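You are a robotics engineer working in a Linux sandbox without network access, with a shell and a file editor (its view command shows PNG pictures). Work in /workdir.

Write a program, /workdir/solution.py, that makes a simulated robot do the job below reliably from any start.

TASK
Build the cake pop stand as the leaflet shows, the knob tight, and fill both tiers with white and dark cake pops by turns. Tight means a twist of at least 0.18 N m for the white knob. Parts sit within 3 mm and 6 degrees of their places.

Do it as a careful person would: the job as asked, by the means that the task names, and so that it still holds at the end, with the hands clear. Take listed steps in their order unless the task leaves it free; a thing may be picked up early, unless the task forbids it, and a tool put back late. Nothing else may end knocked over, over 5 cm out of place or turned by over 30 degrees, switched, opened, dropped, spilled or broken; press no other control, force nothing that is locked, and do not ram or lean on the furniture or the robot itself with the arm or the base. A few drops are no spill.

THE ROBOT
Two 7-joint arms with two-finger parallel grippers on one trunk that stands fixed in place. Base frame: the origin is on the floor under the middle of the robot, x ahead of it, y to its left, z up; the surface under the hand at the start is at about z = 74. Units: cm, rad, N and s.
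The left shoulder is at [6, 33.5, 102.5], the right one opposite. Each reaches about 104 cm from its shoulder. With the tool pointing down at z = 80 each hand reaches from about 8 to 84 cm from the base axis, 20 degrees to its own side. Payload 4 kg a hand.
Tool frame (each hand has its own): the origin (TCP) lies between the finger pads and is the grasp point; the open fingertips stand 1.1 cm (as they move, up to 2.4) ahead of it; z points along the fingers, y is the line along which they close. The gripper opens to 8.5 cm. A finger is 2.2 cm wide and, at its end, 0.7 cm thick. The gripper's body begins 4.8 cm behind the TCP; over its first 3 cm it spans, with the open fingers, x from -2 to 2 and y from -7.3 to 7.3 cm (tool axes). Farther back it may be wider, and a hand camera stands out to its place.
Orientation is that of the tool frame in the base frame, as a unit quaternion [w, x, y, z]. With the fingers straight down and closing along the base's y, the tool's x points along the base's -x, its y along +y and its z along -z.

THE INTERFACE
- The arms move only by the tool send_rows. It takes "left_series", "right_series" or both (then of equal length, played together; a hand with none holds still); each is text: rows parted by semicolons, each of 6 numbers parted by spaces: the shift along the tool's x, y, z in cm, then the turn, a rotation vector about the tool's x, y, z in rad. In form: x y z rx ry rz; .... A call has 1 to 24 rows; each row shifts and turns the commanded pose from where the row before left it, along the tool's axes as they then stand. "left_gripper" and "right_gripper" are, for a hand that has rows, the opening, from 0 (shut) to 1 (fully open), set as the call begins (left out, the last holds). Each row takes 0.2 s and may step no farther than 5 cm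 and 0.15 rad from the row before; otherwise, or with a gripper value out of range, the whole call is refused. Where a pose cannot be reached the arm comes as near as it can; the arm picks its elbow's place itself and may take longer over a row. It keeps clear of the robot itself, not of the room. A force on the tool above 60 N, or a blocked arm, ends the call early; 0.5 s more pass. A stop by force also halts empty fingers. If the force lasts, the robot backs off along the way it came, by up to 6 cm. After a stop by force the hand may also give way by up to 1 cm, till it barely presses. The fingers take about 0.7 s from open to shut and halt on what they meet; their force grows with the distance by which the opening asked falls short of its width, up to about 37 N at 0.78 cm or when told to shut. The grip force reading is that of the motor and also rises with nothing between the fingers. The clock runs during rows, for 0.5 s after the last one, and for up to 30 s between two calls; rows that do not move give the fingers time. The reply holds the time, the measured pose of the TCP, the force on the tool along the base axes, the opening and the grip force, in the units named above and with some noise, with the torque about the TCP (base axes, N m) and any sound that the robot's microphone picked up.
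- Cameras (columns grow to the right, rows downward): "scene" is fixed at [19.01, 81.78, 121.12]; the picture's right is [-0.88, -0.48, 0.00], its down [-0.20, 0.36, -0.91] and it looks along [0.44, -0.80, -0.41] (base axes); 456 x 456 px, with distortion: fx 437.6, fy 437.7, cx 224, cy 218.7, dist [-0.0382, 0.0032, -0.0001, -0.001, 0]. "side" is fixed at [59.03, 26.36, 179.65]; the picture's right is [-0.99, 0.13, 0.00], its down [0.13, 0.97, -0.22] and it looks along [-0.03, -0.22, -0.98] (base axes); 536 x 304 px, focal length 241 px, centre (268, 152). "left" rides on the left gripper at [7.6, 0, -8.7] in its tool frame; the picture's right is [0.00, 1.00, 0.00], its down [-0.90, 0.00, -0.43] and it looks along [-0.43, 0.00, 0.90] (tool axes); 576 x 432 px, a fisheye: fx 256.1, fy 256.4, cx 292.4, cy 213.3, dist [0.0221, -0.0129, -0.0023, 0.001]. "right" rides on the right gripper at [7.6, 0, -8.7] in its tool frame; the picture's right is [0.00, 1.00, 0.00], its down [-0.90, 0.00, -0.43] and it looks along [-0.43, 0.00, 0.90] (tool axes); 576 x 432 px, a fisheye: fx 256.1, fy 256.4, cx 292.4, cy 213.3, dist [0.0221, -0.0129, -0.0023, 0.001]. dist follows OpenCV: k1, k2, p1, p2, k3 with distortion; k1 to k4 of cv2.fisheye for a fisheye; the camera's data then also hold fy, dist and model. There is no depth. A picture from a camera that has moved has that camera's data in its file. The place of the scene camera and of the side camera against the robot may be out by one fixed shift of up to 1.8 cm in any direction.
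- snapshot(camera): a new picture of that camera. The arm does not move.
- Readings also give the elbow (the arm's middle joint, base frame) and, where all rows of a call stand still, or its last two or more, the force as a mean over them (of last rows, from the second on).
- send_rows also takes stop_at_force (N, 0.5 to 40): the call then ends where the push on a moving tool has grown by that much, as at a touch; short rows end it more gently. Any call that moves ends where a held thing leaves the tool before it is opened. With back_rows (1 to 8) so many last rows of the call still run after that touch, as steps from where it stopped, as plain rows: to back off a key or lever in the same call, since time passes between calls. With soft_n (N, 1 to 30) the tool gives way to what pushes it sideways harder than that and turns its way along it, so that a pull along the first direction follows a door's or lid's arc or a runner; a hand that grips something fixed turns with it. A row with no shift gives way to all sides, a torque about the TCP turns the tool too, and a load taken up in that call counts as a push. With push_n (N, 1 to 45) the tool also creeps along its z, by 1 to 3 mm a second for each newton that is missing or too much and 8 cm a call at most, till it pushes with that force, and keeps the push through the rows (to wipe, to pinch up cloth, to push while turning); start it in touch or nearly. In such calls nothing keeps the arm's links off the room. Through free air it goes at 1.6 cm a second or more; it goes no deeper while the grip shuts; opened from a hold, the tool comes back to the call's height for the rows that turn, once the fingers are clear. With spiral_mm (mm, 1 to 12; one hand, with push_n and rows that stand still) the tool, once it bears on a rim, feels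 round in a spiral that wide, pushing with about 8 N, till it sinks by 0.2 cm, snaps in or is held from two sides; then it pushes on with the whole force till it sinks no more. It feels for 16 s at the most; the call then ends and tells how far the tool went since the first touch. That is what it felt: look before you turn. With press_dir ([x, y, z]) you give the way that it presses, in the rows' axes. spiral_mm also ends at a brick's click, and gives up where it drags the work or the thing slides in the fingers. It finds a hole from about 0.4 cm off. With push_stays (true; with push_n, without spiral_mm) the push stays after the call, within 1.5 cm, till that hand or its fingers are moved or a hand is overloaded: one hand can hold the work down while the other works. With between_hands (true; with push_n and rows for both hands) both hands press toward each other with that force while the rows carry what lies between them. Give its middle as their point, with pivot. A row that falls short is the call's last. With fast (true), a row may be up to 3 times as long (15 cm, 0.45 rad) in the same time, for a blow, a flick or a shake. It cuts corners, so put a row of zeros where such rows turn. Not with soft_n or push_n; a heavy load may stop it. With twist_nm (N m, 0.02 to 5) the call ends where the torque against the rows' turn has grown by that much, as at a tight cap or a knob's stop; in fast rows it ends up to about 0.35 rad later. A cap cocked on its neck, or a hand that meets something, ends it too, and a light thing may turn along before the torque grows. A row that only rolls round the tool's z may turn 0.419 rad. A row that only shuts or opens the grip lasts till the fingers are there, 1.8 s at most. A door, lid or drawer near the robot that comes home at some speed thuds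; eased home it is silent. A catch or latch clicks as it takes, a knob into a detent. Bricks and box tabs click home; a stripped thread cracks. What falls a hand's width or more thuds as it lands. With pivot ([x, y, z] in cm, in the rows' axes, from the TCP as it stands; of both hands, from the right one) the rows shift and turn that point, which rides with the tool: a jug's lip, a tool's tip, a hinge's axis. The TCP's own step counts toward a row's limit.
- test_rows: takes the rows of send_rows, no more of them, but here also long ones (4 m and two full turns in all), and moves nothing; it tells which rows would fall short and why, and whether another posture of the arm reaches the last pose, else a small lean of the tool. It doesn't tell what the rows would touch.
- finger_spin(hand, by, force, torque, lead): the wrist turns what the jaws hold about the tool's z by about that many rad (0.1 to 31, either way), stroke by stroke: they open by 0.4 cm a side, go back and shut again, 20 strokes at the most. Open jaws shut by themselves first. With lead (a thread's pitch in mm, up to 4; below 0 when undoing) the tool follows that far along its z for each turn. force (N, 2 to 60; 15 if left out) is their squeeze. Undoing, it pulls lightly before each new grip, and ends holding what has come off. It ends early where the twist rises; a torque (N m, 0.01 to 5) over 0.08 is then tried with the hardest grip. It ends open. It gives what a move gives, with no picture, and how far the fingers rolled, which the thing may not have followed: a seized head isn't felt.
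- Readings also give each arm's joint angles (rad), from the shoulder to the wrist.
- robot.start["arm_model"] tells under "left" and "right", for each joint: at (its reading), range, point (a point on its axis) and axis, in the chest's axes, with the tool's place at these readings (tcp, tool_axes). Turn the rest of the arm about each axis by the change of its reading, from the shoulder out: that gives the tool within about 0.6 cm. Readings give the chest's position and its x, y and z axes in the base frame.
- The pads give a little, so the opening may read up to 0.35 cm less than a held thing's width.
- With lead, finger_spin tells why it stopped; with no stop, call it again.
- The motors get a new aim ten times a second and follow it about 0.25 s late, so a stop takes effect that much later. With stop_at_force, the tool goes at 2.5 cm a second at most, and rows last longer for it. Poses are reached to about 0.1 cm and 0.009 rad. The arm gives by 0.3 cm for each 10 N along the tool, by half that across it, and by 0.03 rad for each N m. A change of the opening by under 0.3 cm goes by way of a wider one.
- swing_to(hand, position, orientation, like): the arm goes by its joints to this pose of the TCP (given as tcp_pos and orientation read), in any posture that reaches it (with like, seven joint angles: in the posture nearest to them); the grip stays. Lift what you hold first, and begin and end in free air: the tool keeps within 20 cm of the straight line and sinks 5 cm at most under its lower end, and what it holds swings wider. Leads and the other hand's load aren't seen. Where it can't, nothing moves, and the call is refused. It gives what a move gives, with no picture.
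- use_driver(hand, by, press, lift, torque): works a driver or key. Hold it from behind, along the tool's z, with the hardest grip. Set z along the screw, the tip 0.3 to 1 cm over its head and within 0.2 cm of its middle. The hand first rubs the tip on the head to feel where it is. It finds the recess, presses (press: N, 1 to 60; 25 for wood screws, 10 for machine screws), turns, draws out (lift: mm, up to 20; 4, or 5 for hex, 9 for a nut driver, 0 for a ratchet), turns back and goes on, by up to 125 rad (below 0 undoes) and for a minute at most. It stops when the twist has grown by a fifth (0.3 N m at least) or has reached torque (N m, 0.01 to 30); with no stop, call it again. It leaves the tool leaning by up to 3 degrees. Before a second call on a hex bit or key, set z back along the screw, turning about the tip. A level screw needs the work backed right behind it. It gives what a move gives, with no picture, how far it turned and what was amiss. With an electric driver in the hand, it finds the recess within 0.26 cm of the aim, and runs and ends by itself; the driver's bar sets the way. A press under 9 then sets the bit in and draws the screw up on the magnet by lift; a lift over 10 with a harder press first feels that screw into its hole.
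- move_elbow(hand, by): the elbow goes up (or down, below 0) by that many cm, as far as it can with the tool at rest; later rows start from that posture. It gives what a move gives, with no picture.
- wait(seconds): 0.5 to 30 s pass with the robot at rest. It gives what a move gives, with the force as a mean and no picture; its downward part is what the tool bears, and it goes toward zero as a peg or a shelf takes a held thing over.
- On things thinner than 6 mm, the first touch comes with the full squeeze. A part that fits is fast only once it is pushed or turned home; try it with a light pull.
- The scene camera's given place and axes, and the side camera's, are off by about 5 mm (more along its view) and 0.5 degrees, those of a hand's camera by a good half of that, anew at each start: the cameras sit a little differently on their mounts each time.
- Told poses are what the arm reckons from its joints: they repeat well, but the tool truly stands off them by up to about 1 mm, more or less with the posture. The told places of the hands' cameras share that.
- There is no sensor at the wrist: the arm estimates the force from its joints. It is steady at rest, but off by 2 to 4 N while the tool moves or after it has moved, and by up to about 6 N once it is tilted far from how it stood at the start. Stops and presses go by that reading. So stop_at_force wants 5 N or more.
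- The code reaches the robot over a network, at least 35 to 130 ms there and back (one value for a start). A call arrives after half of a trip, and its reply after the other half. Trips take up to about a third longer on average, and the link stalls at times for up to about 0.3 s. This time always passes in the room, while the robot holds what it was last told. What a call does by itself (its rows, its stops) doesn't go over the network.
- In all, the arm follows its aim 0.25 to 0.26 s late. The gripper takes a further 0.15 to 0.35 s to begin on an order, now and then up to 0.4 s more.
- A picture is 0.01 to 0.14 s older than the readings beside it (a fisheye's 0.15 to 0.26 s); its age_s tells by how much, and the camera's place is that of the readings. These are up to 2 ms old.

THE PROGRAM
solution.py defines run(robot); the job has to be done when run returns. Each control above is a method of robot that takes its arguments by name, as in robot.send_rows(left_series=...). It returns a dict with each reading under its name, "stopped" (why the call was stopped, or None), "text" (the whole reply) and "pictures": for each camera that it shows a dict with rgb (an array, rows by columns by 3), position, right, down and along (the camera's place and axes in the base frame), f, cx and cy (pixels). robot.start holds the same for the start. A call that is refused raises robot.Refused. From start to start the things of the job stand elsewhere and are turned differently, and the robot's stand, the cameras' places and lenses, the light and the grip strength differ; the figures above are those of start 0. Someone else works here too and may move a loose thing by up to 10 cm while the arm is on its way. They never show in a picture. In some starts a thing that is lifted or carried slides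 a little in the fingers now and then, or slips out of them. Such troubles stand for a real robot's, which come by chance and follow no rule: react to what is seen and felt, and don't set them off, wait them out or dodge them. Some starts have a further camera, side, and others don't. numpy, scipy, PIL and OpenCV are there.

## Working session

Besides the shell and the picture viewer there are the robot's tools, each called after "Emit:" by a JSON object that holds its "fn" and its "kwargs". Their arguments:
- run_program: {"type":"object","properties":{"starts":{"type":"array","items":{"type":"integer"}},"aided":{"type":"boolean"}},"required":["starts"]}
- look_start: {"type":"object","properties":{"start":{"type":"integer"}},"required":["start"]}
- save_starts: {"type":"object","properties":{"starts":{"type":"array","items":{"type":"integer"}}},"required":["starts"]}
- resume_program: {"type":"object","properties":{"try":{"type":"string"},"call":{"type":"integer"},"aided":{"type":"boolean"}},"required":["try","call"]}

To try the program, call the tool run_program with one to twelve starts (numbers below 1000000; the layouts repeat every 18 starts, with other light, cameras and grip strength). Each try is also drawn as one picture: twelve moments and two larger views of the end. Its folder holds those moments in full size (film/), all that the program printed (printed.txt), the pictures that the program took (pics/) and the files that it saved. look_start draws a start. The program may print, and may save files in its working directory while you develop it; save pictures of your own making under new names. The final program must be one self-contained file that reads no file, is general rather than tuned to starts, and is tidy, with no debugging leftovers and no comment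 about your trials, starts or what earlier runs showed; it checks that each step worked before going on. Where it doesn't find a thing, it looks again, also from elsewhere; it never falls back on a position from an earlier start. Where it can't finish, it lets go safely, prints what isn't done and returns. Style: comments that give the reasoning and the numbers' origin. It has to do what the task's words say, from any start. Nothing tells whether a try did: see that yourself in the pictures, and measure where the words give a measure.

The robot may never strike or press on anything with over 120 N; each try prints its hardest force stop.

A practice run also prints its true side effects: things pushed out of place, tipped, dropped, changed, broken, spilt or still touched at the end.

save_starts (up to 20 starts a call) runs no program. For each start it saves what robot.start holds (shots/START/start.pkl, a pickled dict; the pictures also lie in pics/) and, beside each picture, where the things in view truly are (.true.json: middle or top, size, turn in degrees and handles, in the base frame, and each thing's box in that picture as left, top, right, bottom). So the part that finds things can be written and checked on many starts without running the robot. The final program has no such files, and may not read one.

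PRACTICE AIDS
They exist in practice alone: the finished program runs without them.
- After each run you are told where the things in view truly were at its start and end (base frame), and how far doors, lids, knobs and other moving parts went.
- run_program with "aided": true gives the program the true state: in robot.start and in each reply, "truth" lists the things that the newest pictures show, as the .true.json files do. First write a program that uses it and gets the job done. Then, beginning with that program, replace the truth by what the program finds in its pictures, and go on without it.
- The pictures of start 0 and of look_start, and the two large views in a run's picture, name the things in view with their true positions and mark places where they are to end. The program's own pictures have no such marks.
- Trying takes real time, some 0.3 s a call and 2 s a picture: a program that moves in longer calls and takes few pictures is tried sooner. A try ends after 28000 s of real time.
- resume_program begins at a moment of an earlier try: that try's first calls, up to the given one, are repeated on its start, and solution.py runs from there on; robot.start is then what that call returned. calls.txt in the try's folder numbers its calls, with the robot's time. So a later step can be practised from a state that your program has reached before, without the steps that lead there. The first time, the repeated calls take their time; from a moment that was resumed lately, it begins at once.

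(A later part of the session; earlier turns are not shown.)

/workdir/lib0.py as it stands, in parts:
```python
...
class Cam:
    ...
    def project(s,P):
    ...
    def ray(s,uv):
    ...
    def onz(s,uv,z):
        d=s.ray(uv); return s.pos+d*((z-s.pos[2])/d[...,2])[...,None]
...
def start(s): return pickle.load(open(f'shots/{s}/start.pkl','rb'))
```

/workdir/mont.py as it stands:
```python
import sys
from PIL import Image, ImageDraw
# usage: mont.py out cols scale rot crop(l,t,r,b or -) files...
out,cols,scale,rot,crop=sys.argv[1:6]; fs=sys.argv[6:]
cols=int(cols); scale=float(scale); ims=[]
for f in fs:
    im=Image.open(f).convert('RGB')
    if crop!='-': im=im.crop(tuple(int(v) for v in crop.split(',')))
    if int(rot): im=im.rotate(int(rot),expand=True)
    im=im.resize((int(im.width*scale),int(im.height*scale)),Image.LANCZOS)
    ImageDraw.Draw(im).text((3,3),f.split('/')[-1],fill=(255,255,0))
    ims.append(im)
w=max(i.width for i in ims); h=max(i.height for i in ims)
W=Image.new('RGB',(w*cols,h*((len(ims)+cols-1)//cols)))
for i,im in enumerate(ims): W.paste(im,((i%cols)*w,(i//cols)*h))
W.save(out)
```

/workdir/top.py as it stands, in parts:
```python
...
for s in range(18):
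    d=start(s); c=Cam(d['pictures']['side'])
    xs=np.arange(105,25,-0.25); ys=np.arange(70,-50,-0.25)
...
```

View /workdir/v/a.png

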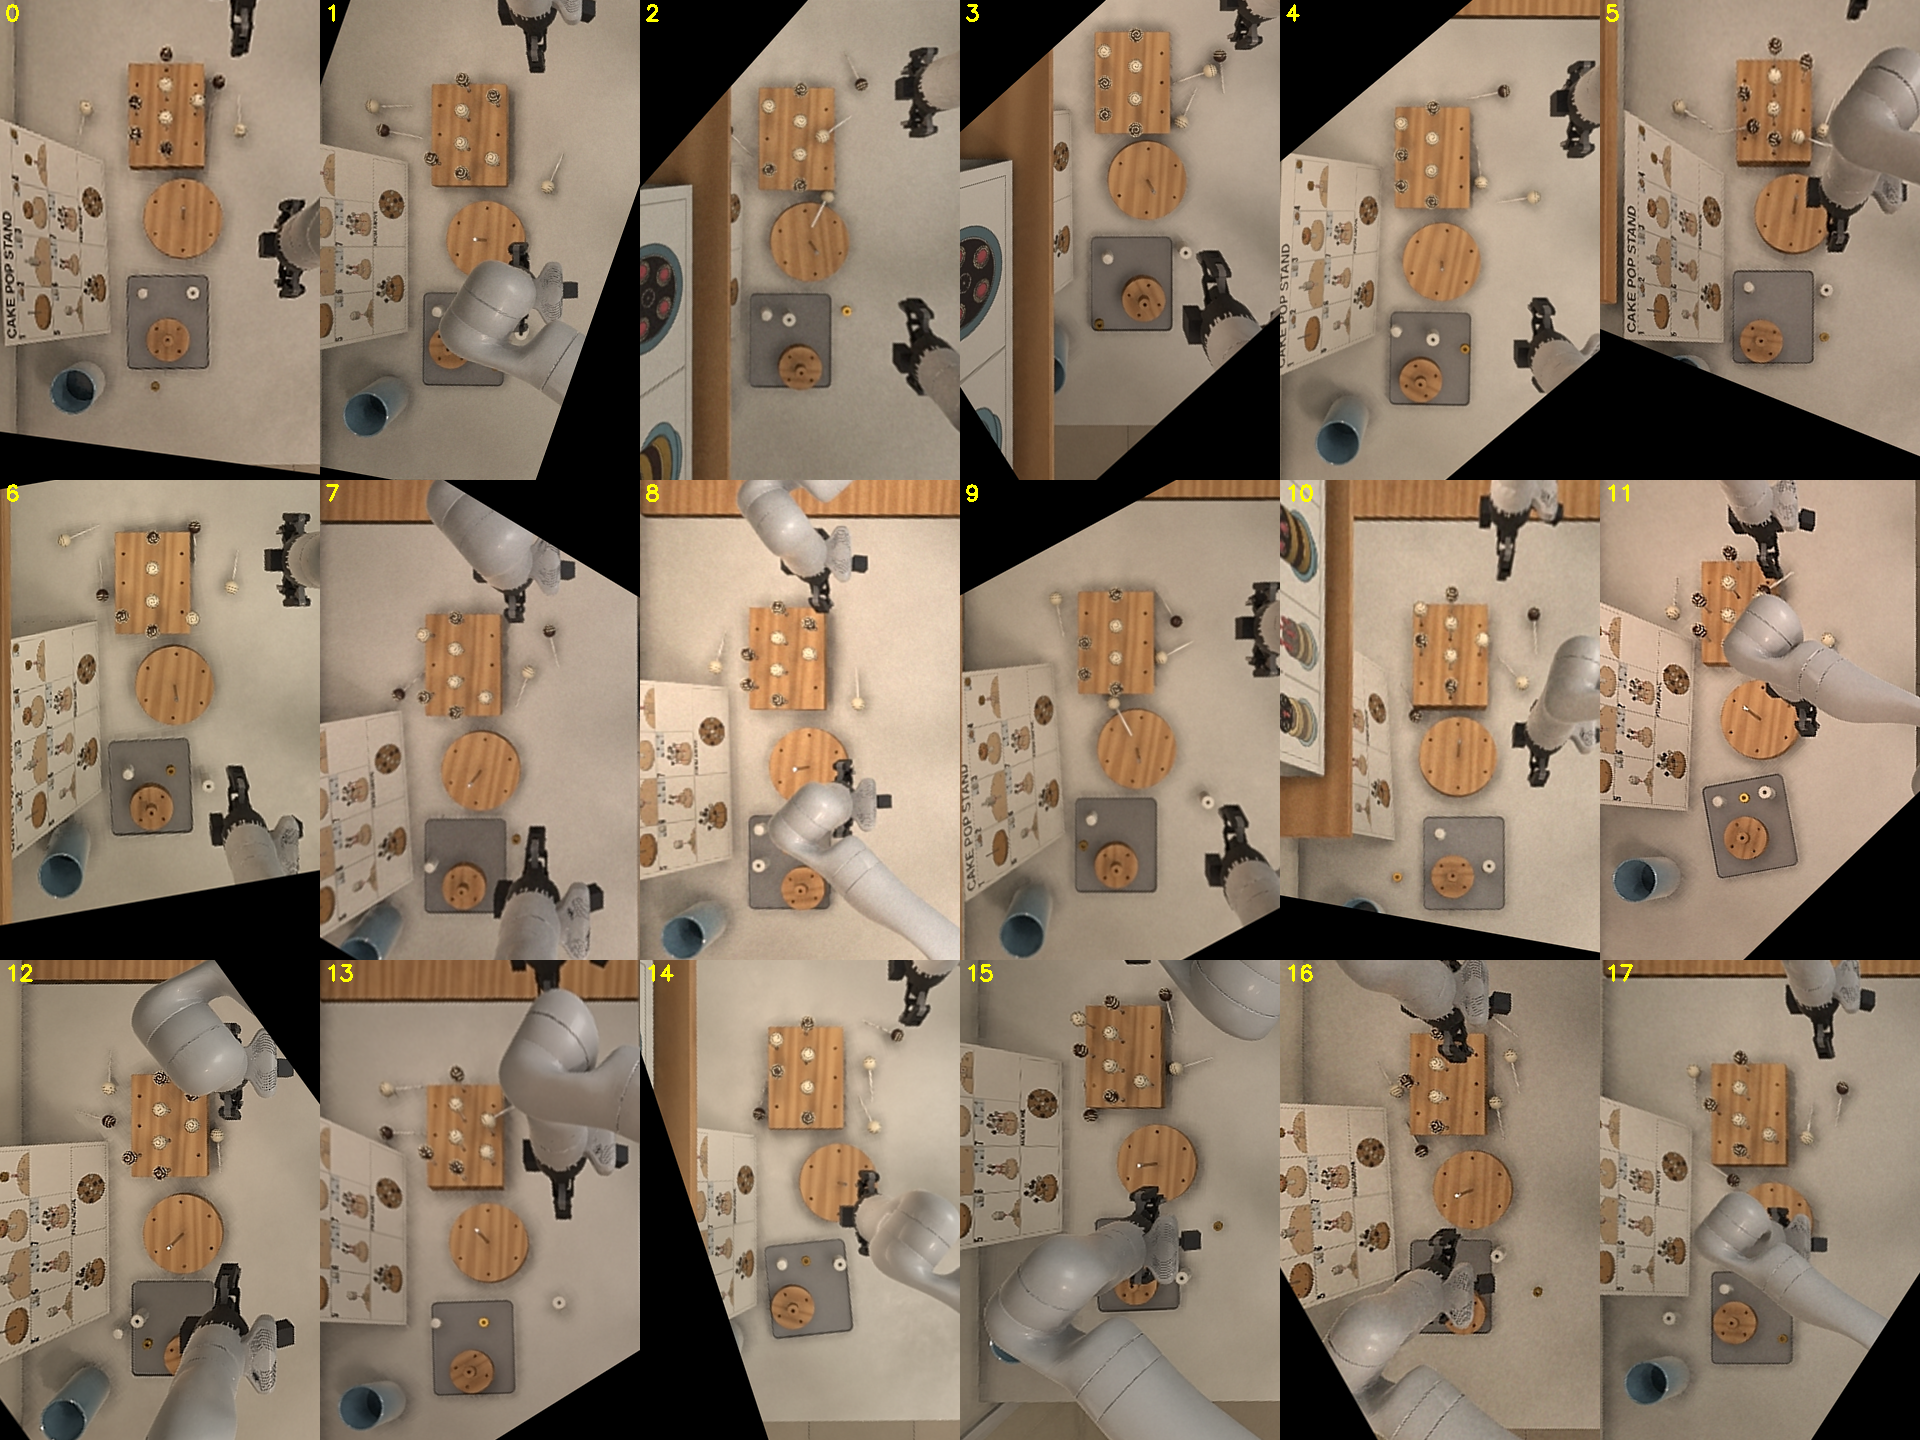

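```bash
cd /workdir; cat > mot0.py <<'E'
DOWN=np.array([[-1,0,0],[0,1,0],[0,0,-1.]])
CAMP=np.array([7.6,0,-8.7])
def rz(a): return Rot.from_rotvec([0,0,a]).as_matrix()
def ry(a): return Rot.from_rotvec([0,a,0]).as_matrix()
def rx(a): return Rot.from_rotvec([a,0,0]).as_matrix()
rad=np.radians
class Hand:
    def __init__(s,robot,side,st):
        s.robot=robot; s.side=side; s.take(st); s.sync(); s.shots=[]
    def sync(s): s.cp,s.cR=s.p.copy(),s.R.copy()
    def take(s,r):
        s.r=r; s.p=np.array(r[s.side+'_tcp_pos'],float); q=r[s.side+'_orientation']
        s.R=Rot.from_quat([q[1],q[2],q[3],q[0]]).as_matrix()
        s.F=np.array(r[s.side+'_wrist_force']); s.w=r[s.side+'_grip_width']; s.q=r[s.side+'_joint angles']; return r
    def rows(s,way,step=4.0,turn=0.13):
        p,R=s.cp,s.cR; out=[]
        for P,Q in way:
            P=np.asarray(P,float); Q=R if Q is None else Q
            rv=Rot.from_matrix(R.T@Q).as_rotvec()
            n=max(1,int(np.ceil(max(np.linalg.norm(P-p)/step,np.linalg.norm(rv)/turn))))
            d=(P-p)/n; dR=Rot.from_rotvec(rv/n).as_matrix()
            for i in range(n):
                out.append(np.r_[R.T@d,rv/n]); R=R@dR
            p=P
        s.cp,s.cR=p,R
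        return out
    def send(s,rows,grip=None,**k):
        for i in range(0,len(rows),24):
            a={s.side+'_series':';'.join(' '.join('%.5f'%v for v in r) for r in rows[i:i+24])}
            if grip is not None: a[s.side+'_gripper']=grip
            r=s.take(s.robot.send_rows(**a,**k))
            extra=[l for l in r['text'].split('\n') if not l.startswith(('left_','right_','chest','t:'))]
            if extra: print('   TEXT',extra)
            if r['stopped']: print('STOPPED',r['stopped']); s.sync(); break
        return r
    def go(s,p,R=None,grip=None,step=4.0,still=0,**k):
        R=s.cR if R is None else R
        r=s.send(s.rows([(p,R)],step)+[np.zeros(6)]*still,grip,**k)
        e=s.p-np.asarray(p); ea=Rot.from_matrix(s.R@R.T).as_rotvec()
        print('go',s.side[0],np.round(p,2),'err',e.round(2),ea.round(3),'F',s.F,'w',s.w,r[s.side+'_grasp_force'],'t',r['t'])
        return r
    def grip(s,w): return s.go(s.cp,grip=w/8.5)
    def look(s,cam=None):
        r=s.robot.snapshot(camera=cam or s.side); s.shots.append({k:v for k,v in r.items()}); return r
def truth(r,name): return [t for t in r['truth'] if t['name']==name]
E
cat lib0.py mot0.py > solution.py; cat >> solution.py <<'E'
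def run(robot):
    L=Hand(robot,'left',robot.start); Rr=Hand(robot,'right',robot.start)
    L.go([42,10,100],DOWN); L.go([42,10,100],DOWN); L.go([42,10,100],DOWN,still=4)
    for d in ([0.1,0,0],[0.2,0,0],[0.3,0,0],[0,0,0],[0,0.1,0],[0,0.2,0],[0,0,0.1],[0,0,0.2],[0,0,-5],[0,0,0],[5,0,0],[0,0,0]):
        L.go(np.array([42,10,100])+d,DOWN)
    R=rz(rad(-90))@ry(rad(-60))@rz(0)@DOWN
    R=rx(rad(62))@rz(rad(-90))@DOWN
    print(R)
    Rr.go([42,-22,105],rz(rad(-90))@DOWN); print(Rr.q)
    # camera above the fingers, looking level along +y
    R=rx(rad(90+25.5))@rz(rad(-90))@DOWN
    c=np.array([42,-16,104.])
    Rr.go(c-R@CAMP-[0,6,0],rx(rad(70))@rz(rad(-90))@DOWN); print(Rr.q)
    Rr.go(c-R@CAMP,R); print(Rr.q)
    Rr.look()
    L.grip(3); Rr.look()
    L.go([42,10,100],rz(rad(90))@DOWN); print(L.q)
    for w in (8.5,6,4.5,3,1.5,0):
        L.grip(w); Rr.look(); L.look()
    L.go([42,10,90],rz(rad(0))@DOWN); Rr.look()
    for w in (0,1.5,3,4.5,8.5):
        L.go([40,10,78],DOWN,grip=w/8.5); L.go([40,10,74],DOWN,stop_at_force=6,step=0.3); print('touch',w,L.p)
    L.go([40,10,90],DOWN)
    pickle.dump((L.shots,Rr.shots),open('shots.pkl','wb'))
E
python3 -c "
from PIL import Image
W=Image.new('RGB',(1990,920))
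W.paste(Image.open('shots/3/pics/000_side.png').resize((1072,608)),(0,0))
W.paste(Image.open('shots/3/pics/000_scene.png').resize((912,912)),(1075,0))
W.save('v/a.png')"
```

```text
(no output)
```

Emit:
{"fn": "run_program", "kwargs": {"starts": [0]}}

```text
start 0: the program ran to its end; ended at 61 s after 53 calls; force stops 0; side effects: none; picture: runs/004_start0/film.png
truly, at the start (base frame, cm): round stand foot middle [58.6, 5.0, 80.7], turned -91.0 degrees; white column middle [56.4, 23.0, 76.4], turned -90.0 degrees; upper tier middle [62.4, 34.2, 76.6], turned -90.0 degrees; brass collar middle [65.6, 45.8, 74.6], turned -89.0 degrees; white cake pop middle [44.7, -20.4, 75.0], turned 180.0 degrees; dark cake pop middle [50.9, -24.6, 75.0], turned -15.0 degrees; white cake pop middle [55.3, -19.5, 80.0], turned -90.0 degrees; dark cake pop middle [62.4, -9.0, 80.0], turned -90.0 degrees; white cake pop middle [62.4, -15.9, 80.0], turned -90.0 degrees; dark cake pop middle [62.3, -30.0, 80.0], turned -90.0 degrees; white cake pop middle [62.4, -23.1, 80.0], turned -90.0 degrees; dark cake pop middle [69.3, -19.4, 80.0], turned -90.0 degrees; white cake pop middle [83.1, -18.4, 75.0], turned -18.0 degrees; dark cake pop middle [69.3, -12.4, 80.0], turned -90.0 degrees; white knob middle [68.4, 23.0, 75.9], turned -90.0 degrees; drying block middle [62.4, -19.5, 75.8], turned -90.0 degrees
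truly, at the end (base frame, cm): round stand foot middle [58.6, 5.0, 80.7], turned -91.0 degrees; white column middle [56.4, 23.0, 76.4], turned -90.0 degrees; upper tier middle [62.4, 34.2, 76.6], turned -90.0 degrees; brass collar middle [65.6, 45.8, 74.6], turned -89.0 degrees; white cake pop middle [44.7, -20.4, 75.0], turned 180.0 degrees; dark cake pop middle [50.9, -24.6, 75.0], turned -15.0 degrees; white cake pop middle [55.3, -19.5, 80.0], turned -90.0 degrees; dark cake pop middle [62.4, -9.0, 80.0], turned -90.0 degrees; white cake pop middle [62.4, -15.9, 80.0], turned -90.0 degrees; dark cake pop middle [62.3, -30.0, 80.0], turned -90.0 degrees; white cake pop middle [62.4, -23.1, 80.0], turned -90.0 degrees; dark cake pop middle [69.3, -19.4, 80.0], turned -90.0 degrees; white cake pop middle [83.1, -18.4, 75.0], turned -18.0 degrees; dark cake pop middle [69.3, -12.4, 80.0], turned -90.0 degrees; white knob middle [68.4, 23.0, 75.9], turned -90.0 degrees; stand parts tray middle [62.4, 30.0, 74.5], turned -90.0 degrees
 pose now lies on the row's line, as far along as the tool got
go l [40 10 74] err [ 0.   -0.03  2.4 ] [-0.002 -0.006  0.004] F [-0.3 -1.3  0.8] w 1.48 0.1 t 47.9
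touch 1.5 [40.    9.97 76.4 ]
   TEXT ["left joints allow a turn about the tool's z of: [1.571, -6.283]"]
go l [40 10 78] err [0.06 0.15 0.05] [ 0.002  0.002 -0.004] F [ 0.5 -1.2 -0.5] w 3.0 0.0 t 49.3
   TEXT ["left joints allow a turn about the tool's z of: [1.571, -6.283]", "stopped in row 8 (left hand): the force on the tool changed by as much as was asked; the commanded pose now lies on the row's line, as far along as the tool got"]
STOPPED stopped in row 8 (left hand): the force on the tool changed by as much as was asked; the commanded pose now lies on the row's line, as far along as the tool got
go l [40 10 74] err [-0.03  0.11  2.35] [ 0.002  0.004 -0.004] F [-0.2  0.3  0.3] w 3.0 0.0 t 51.5
touch 3 [39.97 10.11 76.35]
   TEXT ["left joints allow a turn about the tool's z of: [1.571, -6.283]"]
go l [40 10 78] err [ 0.05 -0.03  0.01] [0.    0.    0.004] F [ 0.6  0.1 -0.2] w 4.48 0.0 t 52.9
   TEXT ["left joints allow a turn about the tool's z of: [1.571, -6.283]", "stopped in row 9 (left hand): the force on the tool changed by as much as was asked; the commanded pose now lies on the row's line, as far along as the tool got"]
STOPPED stopped in row 9 (left hand): the force on the tool changed by as much as was asked; the commanded pose now lies on the row's line, as far along as the tool got
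go l [40 10 74] err [ 0.06 -0.08  2.14] [0.    0.002 0.004] F [ 0.4 -0.1  1.2] w 4.48 0.5 t 55.2
touch 4.5 [40.06  9.92 76.14]
   TEXT ["left joints allow a turn about the tool's z of: [1.571, -6.283]"]
go l [40 10 78] err [0.02 0.06 0.  ] [ 0.    -0.002 -0.004] F [-0.1 -0.5 -1.1] w 8.47 0.0 t 56.6
   TEXT ["left joints allow a turn about the tool's z of: [1.571, -6.283]", "stopped in row 13 (left hand): the force on the tool changed by as much as was asked; the commanded pose now lies on the row's line, as far along as the tool got"]
STOPPED stopped in row 13 (left hand): the force on the tool changed by as much as was asked; the commanded pose now lies on the row's line, as far along as the tool got
go l [40 10 74] err [-0.01  0.01  1.06] [ 0.    -0.002 -0.002] F [-0.1 -0.7  0.8] w 8.51 0.2 t 59.8
touch 8.5 [39.99 10.01 75.06]
   TEXT ["left joints allow a turn about the tool's z of: [1.571, -6.283]"]
go l [40 10 90] err [-0.01  0.04  0.07] [-0.002 -0.006 -0.002] F [-0.5 -0.2 -1.2] w 8.47 0.0 t 61.2
```

```bash
cd /workdir; grep -v 'joints allow' runs/004_start0/printed.txt | head -48 | cut -c1-200; grep 'joints allow' runs/004_start0/printed.txt | cut -c1-250| uniq | head -12; P=runs/004_start0/pics; ls $P | grep png | tr '\n' ' '; python3 mont.py v/b.png 4 1.5 180 130,20,450,330 $(ls $P/*right.png | tail -n +2)
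```

```text
go l [ 42  10 100] err [-0.02 -0.04 -0.02] [ 0.004  0.004 -0.002] F [ 0.3 -0.3 -0.4] w 8.51 0.0 t 1.2
go l [ 42  10 100] err [-0.03 -0.03  0.01] [ 0.     0.002 -0.002] F [ 0.4  0.  -0.5] w 8.51 0.1 t 2.0
go l [ 42  10 100] err [-0.03 -0.02  0.01] [ 0.     0.002 -0.002] F [ 0.1 -0.3 -0.6] w 8.51 0.0 t 3.7
go l [ 42.1  10.  100. ] err [-0.05  0.03 -0.01] [ 0.     0.002 -0.002] F [-0.3 -0.3 -0.6] w 8.51 0.0 t 4.5
go l [ 42.2  10.  100. ] err [-0.02  0.01 -0.01] [ 0.     0.002 -0.002] F [-0.7 -0.3 -0.3] w 8.51 0.2 t 5.3
go l [ 42.3  10.  100. ] err [-0.02  0.03 -0.02] [0.    0.002 0.   ] F [-0.2  0.5 -0.6] w 8.51 0.1 t 6.2
go l [ 42  10 100] err [ 0.03 -0.03 -0.02] [ 0.     0.    -0.002] F [ 0.5  0.6 -1.4] w 8.51 0.0 t 7.0
go l [ 42.   10.1 100. ] err [-0.05 -0.02 -0.03] [ 0.     0.002 -0.002] F [ 0.2  0.4 -1.6] w 8.51 0.1 t 7.8
go l [ 42.   10.2 100. ] err [ 0.02 -0.02 -0.05] [ 0.     0.002 -0.002] F [-0.1  0.3 -1.2] w 8.51 0.0 t 8.7
go l [ 42.   10.  100.1] err [ 0.02 -0.03 -0.04] [ 0.     0.002 -0.002] F [ 0.2  0.5 -0.6] w 8.51 0.0 t 9.5
go l [ 42.   10.  100.2] err [ 0.02  0.   -0.02] [ 0.     0.002 -0.002] F [0.1 0.4 0. ] w 8.51 0.0 t 10.3
go l [42 10 95] err [ 0.02 -0.05 -0.01] [ 0.002  0.002 -0.002] F [-0.3 -0.9 -0.2] w 8.51 0.0 t 11.4
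go l [ 42  10 100] err [-0.04 -0.02  0.01] [-0.002  0.    -0.002] F [ 1.9 -0.1 -1.1] w 8.51 0.0 t 12.4
go l [ 47  10 100] err [ 0.03 -0.02  0.01] [ 0.     0.006 -0.002] F [-0.4 -0.5 -1.1] w 8.51 0.0 t 13.4
go l [ 42  10 100] err [ 0.    0.02 -0.01] [ 0.    -0.002  0.   ] F [-0.2 -0.4  0. ] w 8.51 0.1 t 14.5
[[-2.22044605e-16  1.00000000e+00  0.00000000e+00]
 [ 4.69471563e-01  1.04243628e-16  8.82947593e-01]
 [ 8.82947593e-01  1.96053749e-16 -4.69471563e-01]]
go r [ 42 -22 105] err [-0.03 -0.01  0.07] [-0.003  0.003 -0.   ] F [0.1 2.  2.9] w 8.51 0.1 t 17.7
[-0.312, 0.251, -0.771, 1.632, 0.182, 1.337, 1.084]
go r [ 42.   -10.88 100.89] err [-0.07 -0.01  0.06] [ 0.003 -0.001  0.004] F [-1.3  2.6  3. ] w 8.51 0.0 t 20.4
[-0.906, 0.866, -1.107, 2.073, -0.756, 0.731, 2.18]
go r [ 42.    -4.88 100.89] err [-0.04  0.03  0.02] [0.001 0.002 0.002] F [0.7 2.3 8.3] w 8.51 0.0 t 22.5
[-0.785, 1.801, -1.21, 2.035, -0.852, 0.693, 2.765]
go l [ 42.  10. 100.] err [ 0.01  0.02 -0.04] [-0.     0.002 -0.002] F [-1.4 -0.2  0.7] w 3.0 0.0 t 24.3
go l [ 42  10 100] err [ 0.02 -0.02 -0.04] [0.001 0.004 0.006] F [-0.2 -0.4 -1.4] w 3.0 0.1 t 27.7
[0.335, 0.351, -0.318, 1.604, 0.113, 1.211, 0.89]
go l [ 42.  10. 100.] err [ 0.02  0.01 -0.03] [0.001 0.004 0.003] F [-0.4 -0.4 -1.1] w 8.51 0.0 t 29.3
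go l [ 42.  10. 100.] err [ 0.02  0.01 -0.03] [0.001 0.004 0.003] F [-0.3 -0.4 -0.9] w 6.03 0.1 t 30.8
go l [ 42.  10. 100.] err [ 0.02  0.01 -0.03] [0.001 0.004 0.003] F [-0.6 -0.3 -1. ] w 4.51 0.0 t 32.4
go l [ 42.  10. 100.] err [ 0.02  0.01 -0.03] [0.001 0.004 0.003] F [-0.6 -0.3 -1.1] w 3.03 0.1 t 33.9
go l [ 42.  10. 100.] err [ 0.02  0.01 -0.03] [0.001 0.004 0.003] F [-0.6 -0.4 -1. ] w 1.52 0.1 t 35.4
go l [ 42.  10. 100.] err [ 0.02  0.01 -0.03] [0.001 0.004 0.003] F [-0.4 -0.4 -1.2] w 0.0 26.5 t 37.0
go l [42 10 90] err [ 0.03 -0.02 -0.04] [0.    0.004 0.006] F [ 0.   0.8 -0.6] w 0.0 26.9 t 40.5
go l [40 10 78] err [-0.06  0.04 -0.1 ] [ 0.002  0.006 -0.004] F [-1.2 -0.6 -1.6] w 0.0 26.9 t 42.1
STOPPED stopped in row 8 (left hand): the force on the tool changed by as much as was asked; the commanded pose now lies on the row's line, as far along as the tool got
go l [40 10 74] err [-0.03 -0.05  2.37] [ 0.     0.004 -0.002] F [ 0.  -1.2  1. ] w 0.0 26.8 t 44.3
touch 0 [39.97  9.95 76.37]
go l [40 10 78] err [0.03 0.06 0.02] [-0.002 -0.006  0.004] F [-0.5 -1.2  0.2] w 1.48 0.0 t 45.7
STOPPED stopped in row 8 (left hand): the force on the tool changed by as much as was asked; the commanded pose now lies on the row's line, as far along as the tool got
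go l [40 10 74] err [ 0.   -0.03  2.4 ] [-0.002 -0.006  0.004] F [-0.3 -1.3  0.8] w 1.48 0.1 t 47.9
touch 1.5 [40.    9.97 76.4 ]
go l [40 10 78] err [0.06 0.15 0.05] [ 0.002  0.002 -0.004] F [ 0.5 -1.2 -0.5] w 3.0 0.0 t 49.3
STOPPED stopped in row 8 (left hand): the force on the tool changed by as much as was asked; the commanded pose now lies on the row's line, as far along as the tool got
go l [40 10 74] err [-0.03  0.11  2.35] [ 0.002  0.004 -0.004] F [-0.2  0.3  0.3] w 3.0 0.0 t 51.5
touch 3 [39.97 10.11 76.35]
go l [40 10 78] err [ 0.05 -0.03  0.01] [0.    0.    0.004] F [ 0.6  0.1 -0.2] w 4.48 0.0 t 52.9
STOPPED stopped in row 9 (left hand): the force on the tool changed by as much as was asked; the commanded pose now lies on the row's line, as far along as the tool got
   TEXT ["left joints allow a turn about the tool's z of: [1.571, -6.283]"]
   TEXT ["left joints allow a turn about the tool's z of: [1.396, -6.283]"]
   TEXT ["left joints allow a turn about the tool's z of: [1.571, -6.283]"]
   TEXT ["right joints allow a turn about the tool's z of: [4.363, -2.967]"]
   TEXT ["right joints allow a turn about the tool's z of: [5.585, -2.793]"]
   TEXT ["right joints allow a turn about the tool's z of: [6.283, -1.222]"]
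   TEXT ["left joints allow a turn about the tool's z of: [1.571, -6.283]"]
   TEXT ["left joints allow a turn about the tool's z of: [3.142, -5.061]"]
   TEXT ["left joints allow a turn about the tool's z of: [1.571, -6.283]"]
   TEXT ["left joints allow a turn about the tool's z of: [1.571, -6.283]", "stopped in row 8 (left hand): the force on the tool changed by as much as was asked; the commanded pose now lies on the row's line, as far along as the tool got"]
   TEXT ["left joints allow a turn about the tool's z of: [1.571, -6.283]"]
   TEXT ["left joints allow a turn about the tool's z of: [1.571, -6.283]", "stopped in row 8 (left hand): the force on the tool changed by as much as was asked; the commanded pose now lies on the row's line, as far along as the tool got"]
000_left.png 000_right.png 000_scene.png 000_side.png 022_right.png 025_right.png 029_right.png 030_left.png 032_right.png 033_left.png 035_right.png 036_left.png 038_right.png 039_left.png 042_right.png 043_left.png 045_right.png 046_left.png 049_right.png 
```

View /workdir/v/b.png

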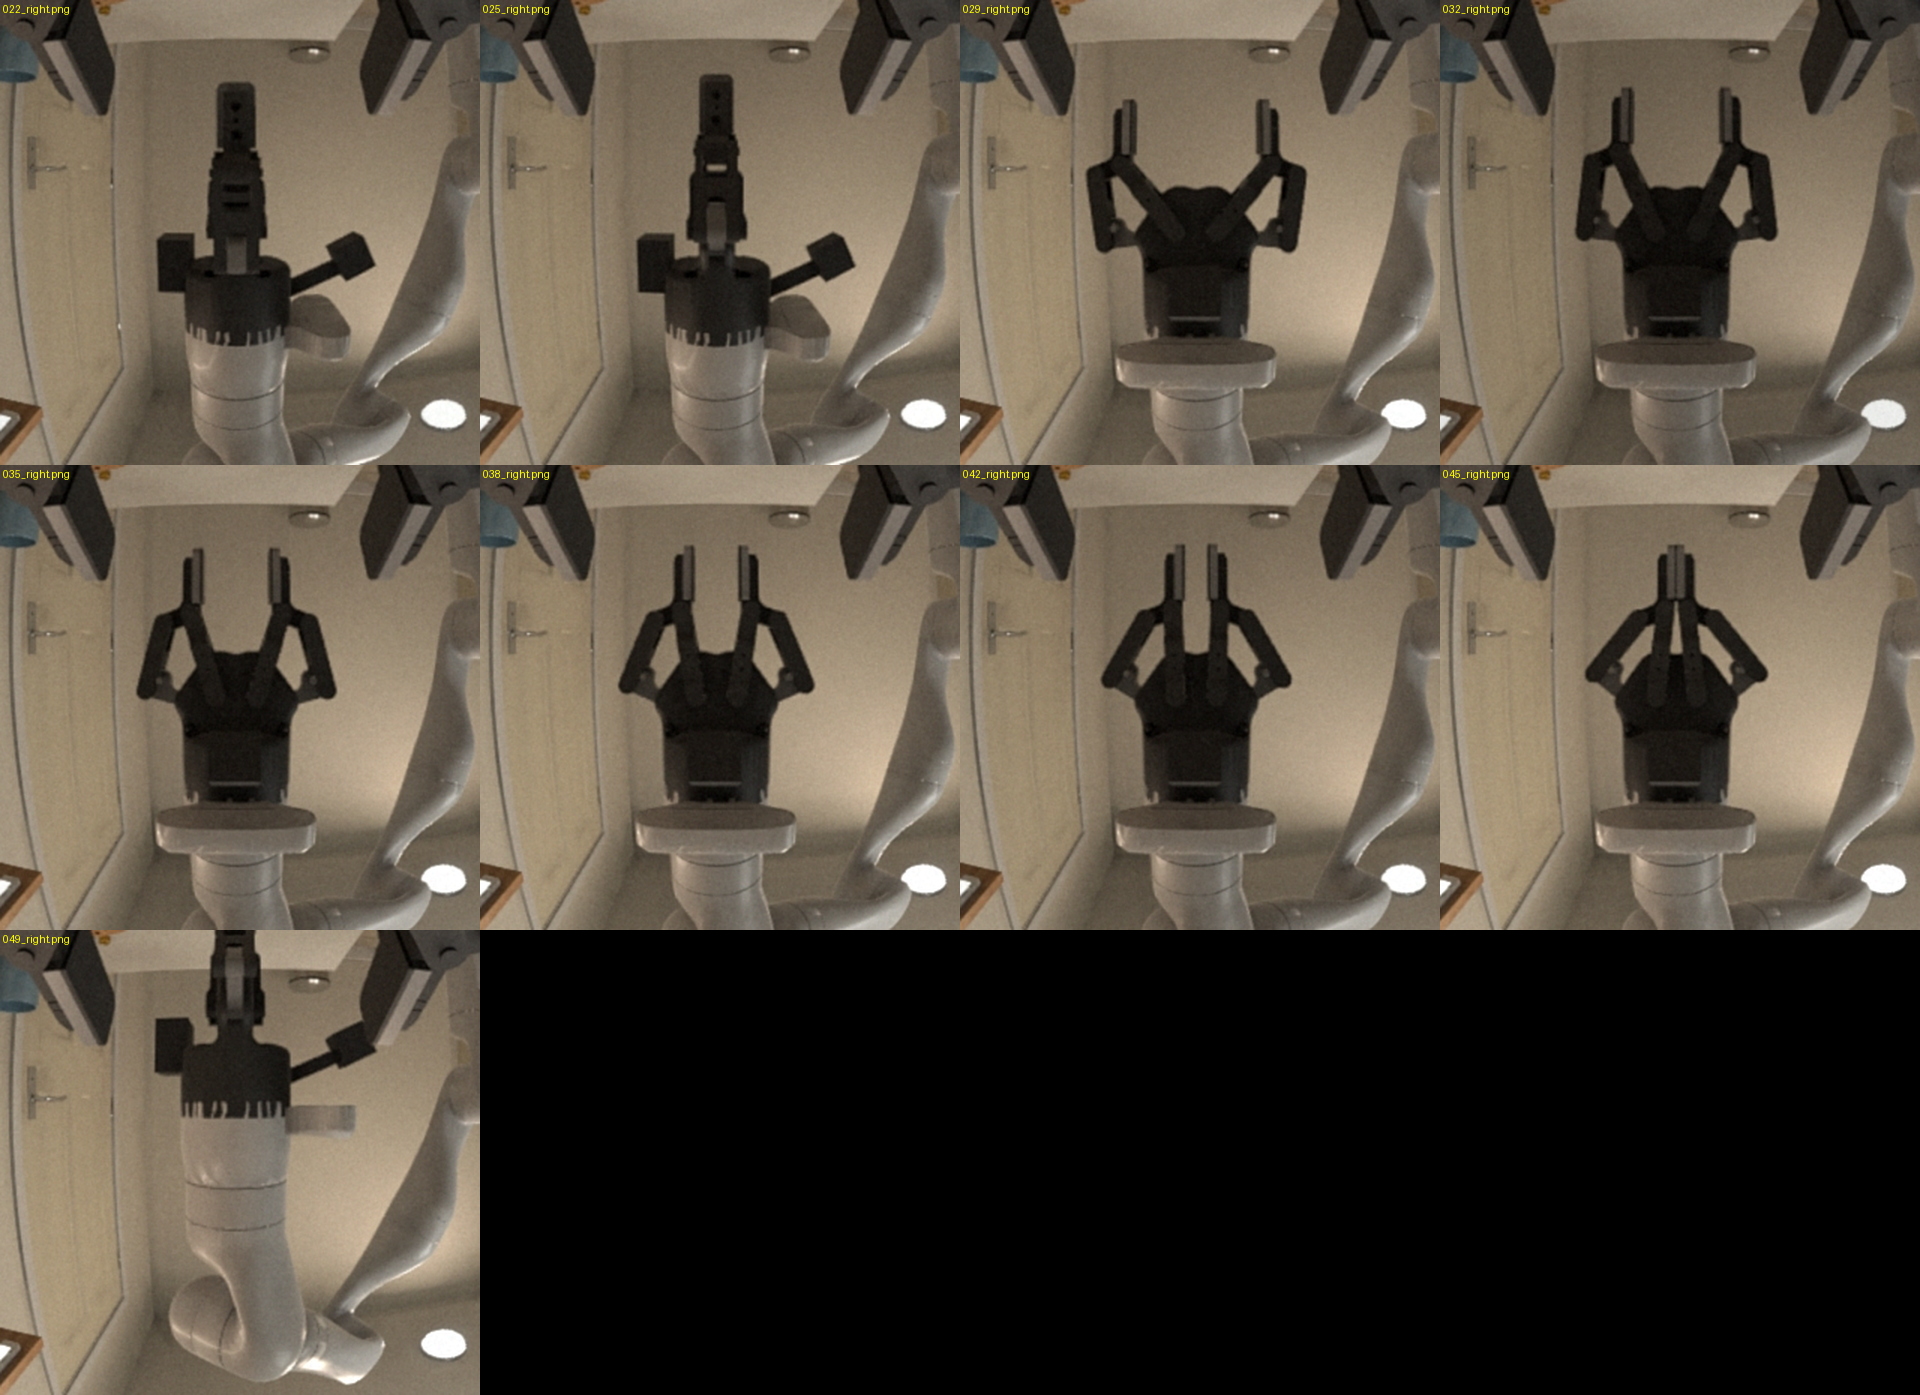

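```bash
cd /workdir; cat > prof.py <<'E'
from lib0 import *
from PIL import Image
LS,RS=pickle.load(open('runs/004_start0/shots.pkl','rb'))
def pose(r,side):
    q=r[side+'_orientation']; return np.array(r[side+'_tcp_pos']),Rot.from_quat([q[1],q[2],q[3],q[0]]).as_matrix()
out=[]
S=30
for i,ax,lo,hi,zl in [(1,0,-8,12,-20),(2,1,-8,8,-20),(4,1,-8,8,-20),(5,1,-8,8,-20)]:
    r=RS[i]; c=Cam(r['pictures']['right']); p,R=pose(r,'left')
    A,Z=np.meshgrid(np.arange(lo,hi,1/S),np.arange(zl,4,1/S))
    P=p+A[...,None]*R[:,ax]+Z[...,None]*R[:,2]
    uv=c.project(P).astype(np.float32); im=cv2.remap(c.rgb,uv[...,0],uv[...,1],cv2.INTER_CUBIC)
    im=(255*(im/255.)**0.6).astype(np.uint8)
    for a in range(lo,hi):
        cv2.line(im,((a-lo)*S,0),((a-lo)*S,9999),(0,255,255) if a%2==0 else (0,110,110),1)
        if a%2==0: cv2.putText(im,str(a),((a-lo)*S,12),0,0.45,(255,0,0),1)
    for z in range(zl,4):
        cv2.line(im,(0,(z-zl)*S),(9999,(z-zl)*S),(0,255,255) if z%2==0 else (0,110,110),1)
        if z%2==0: cv2.putText(im,str(z),(0,(z-zl)*S),0,0.45,(255,0,0),1)
    out.append(im)
Image.fromarray(np.hstack(out)).save('v/a.png')
# shelf edge
d=start(3); 
E
python3 prof.py; python3 -c "
from PIL import Image
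W=Image.new('RGB',(1400,460))
W.paste(Image.open('shots/3/pics/000_side.png'),(0,0))
W.paste(Image.open('shots/3/pics/000_scene.png').crop((228,0,456,115)).resize((912,460)),(540,0))
W.save('v/b.png')"
```

```text
Traceback (most recent call last):
  File "/workdir/prof.py", line 9, in <module>
    r=RS[i]; c=Cam(r['pictures']['right']); p,R=pose(r,'left')
                                                ~~~~^^^^^^^^^^
  File "/workdir/prof.py", line 5, in pose
    q=r[side+'_orientation']; return np.array(r[side+'_tcp_pos']),Rot.from_quat([q[1],q[2],q[3],q[0]]).as_matrix()
      ~^^^^^^^^^^^^^^^^^^^^^
KeyError: 'left_orientation'
```

View /workdir/v/a.png

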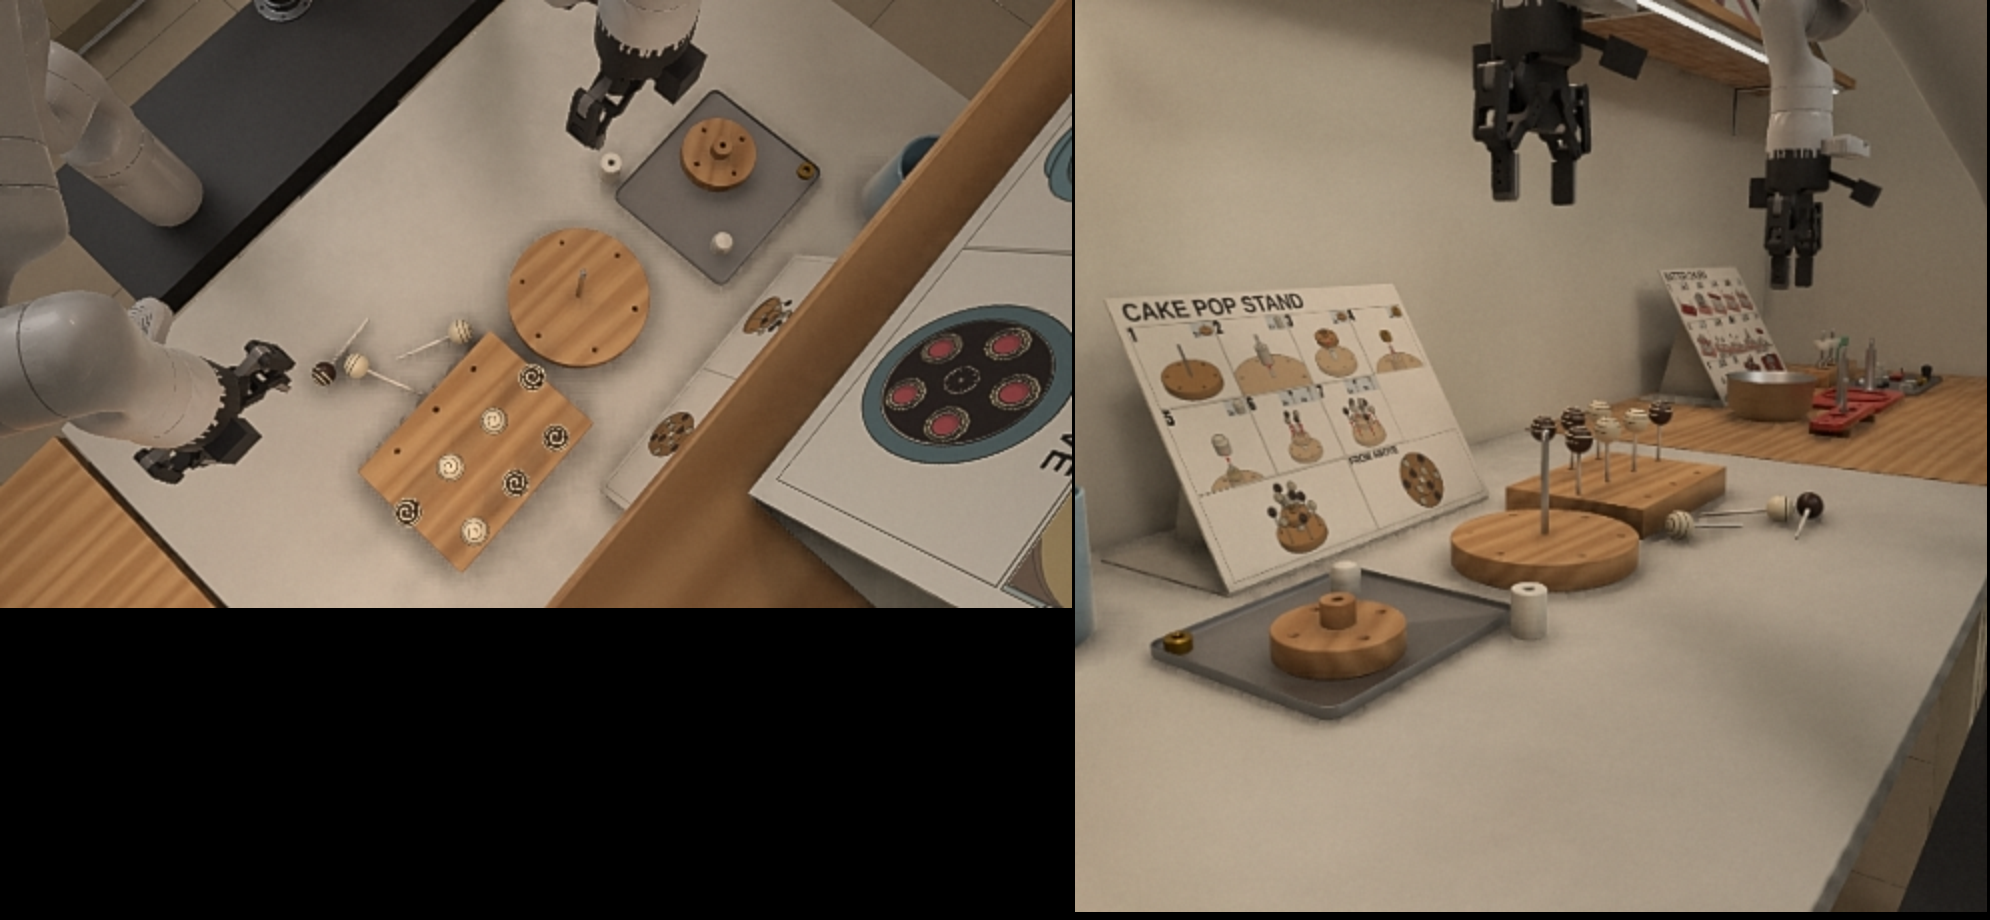

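View /workdir/v/b.png

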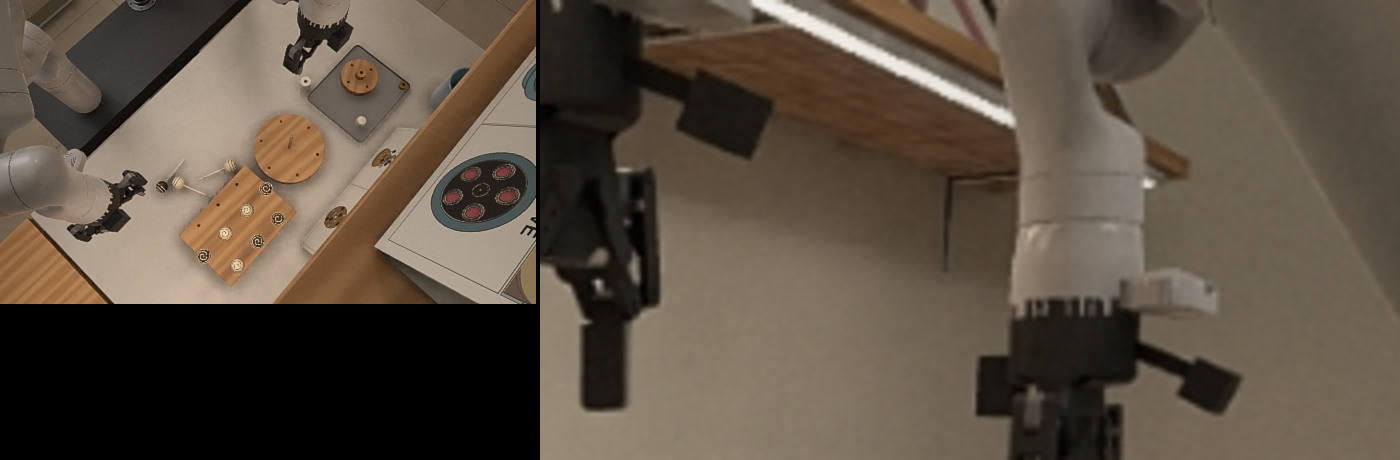

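```bash
cd /workdir; sed -i "s/p,R=pose(r,'left')/p=np.array([42,10,100.]); R=np.diag([-1.,1,-1]) if ax==0 else Rot.from_rotvec([0,0,np.pi\/2]).as_matrix()@np.diag([-1.,1,-1])/" prof.py; cat >> prof.py <<'E'
print(RS[0].keys())
sd=Cam(d['pictures']['side']); sc=Cam(d['pictures']['scene'])
n1=np.cross(sd.ray([546/2,607/2]),sd.ray([1060/2,0]))
f=lambda x,y:[(x-540)/4+228,y/4]
for a,b in [((850,0),(1188,175)),((750,12),(1010,128))]:
    n2=np.cross(sc.ray(f(*a)),sc.ray(f(*b)))
    for y in (-20,20):
        print(np.linalg.solve([n1,n2,[0,1,0]],[n1@sd.pos,n2@sc.pos,y]).round(1))
print(sd.onz([750/2,607/2-0],74), sd.onz([870/2,0],74), sd.onz([66/2,430/2],74))
E
python3 prof.py
```

```text
dict_keys(['stopped', 'text', 'taken', 'pictures'])
[ 75.5 -20.  143.2]
[ 75.5  20.  143.3]
[ 75.8 -20.  139.2]
[ 75.9  20.  139.2]
[100.9733083  -20.57248693  74.        ] [60.60948397 60.40435454 74.        ] [ 20.525392   -63.93255512  74.        ]
```

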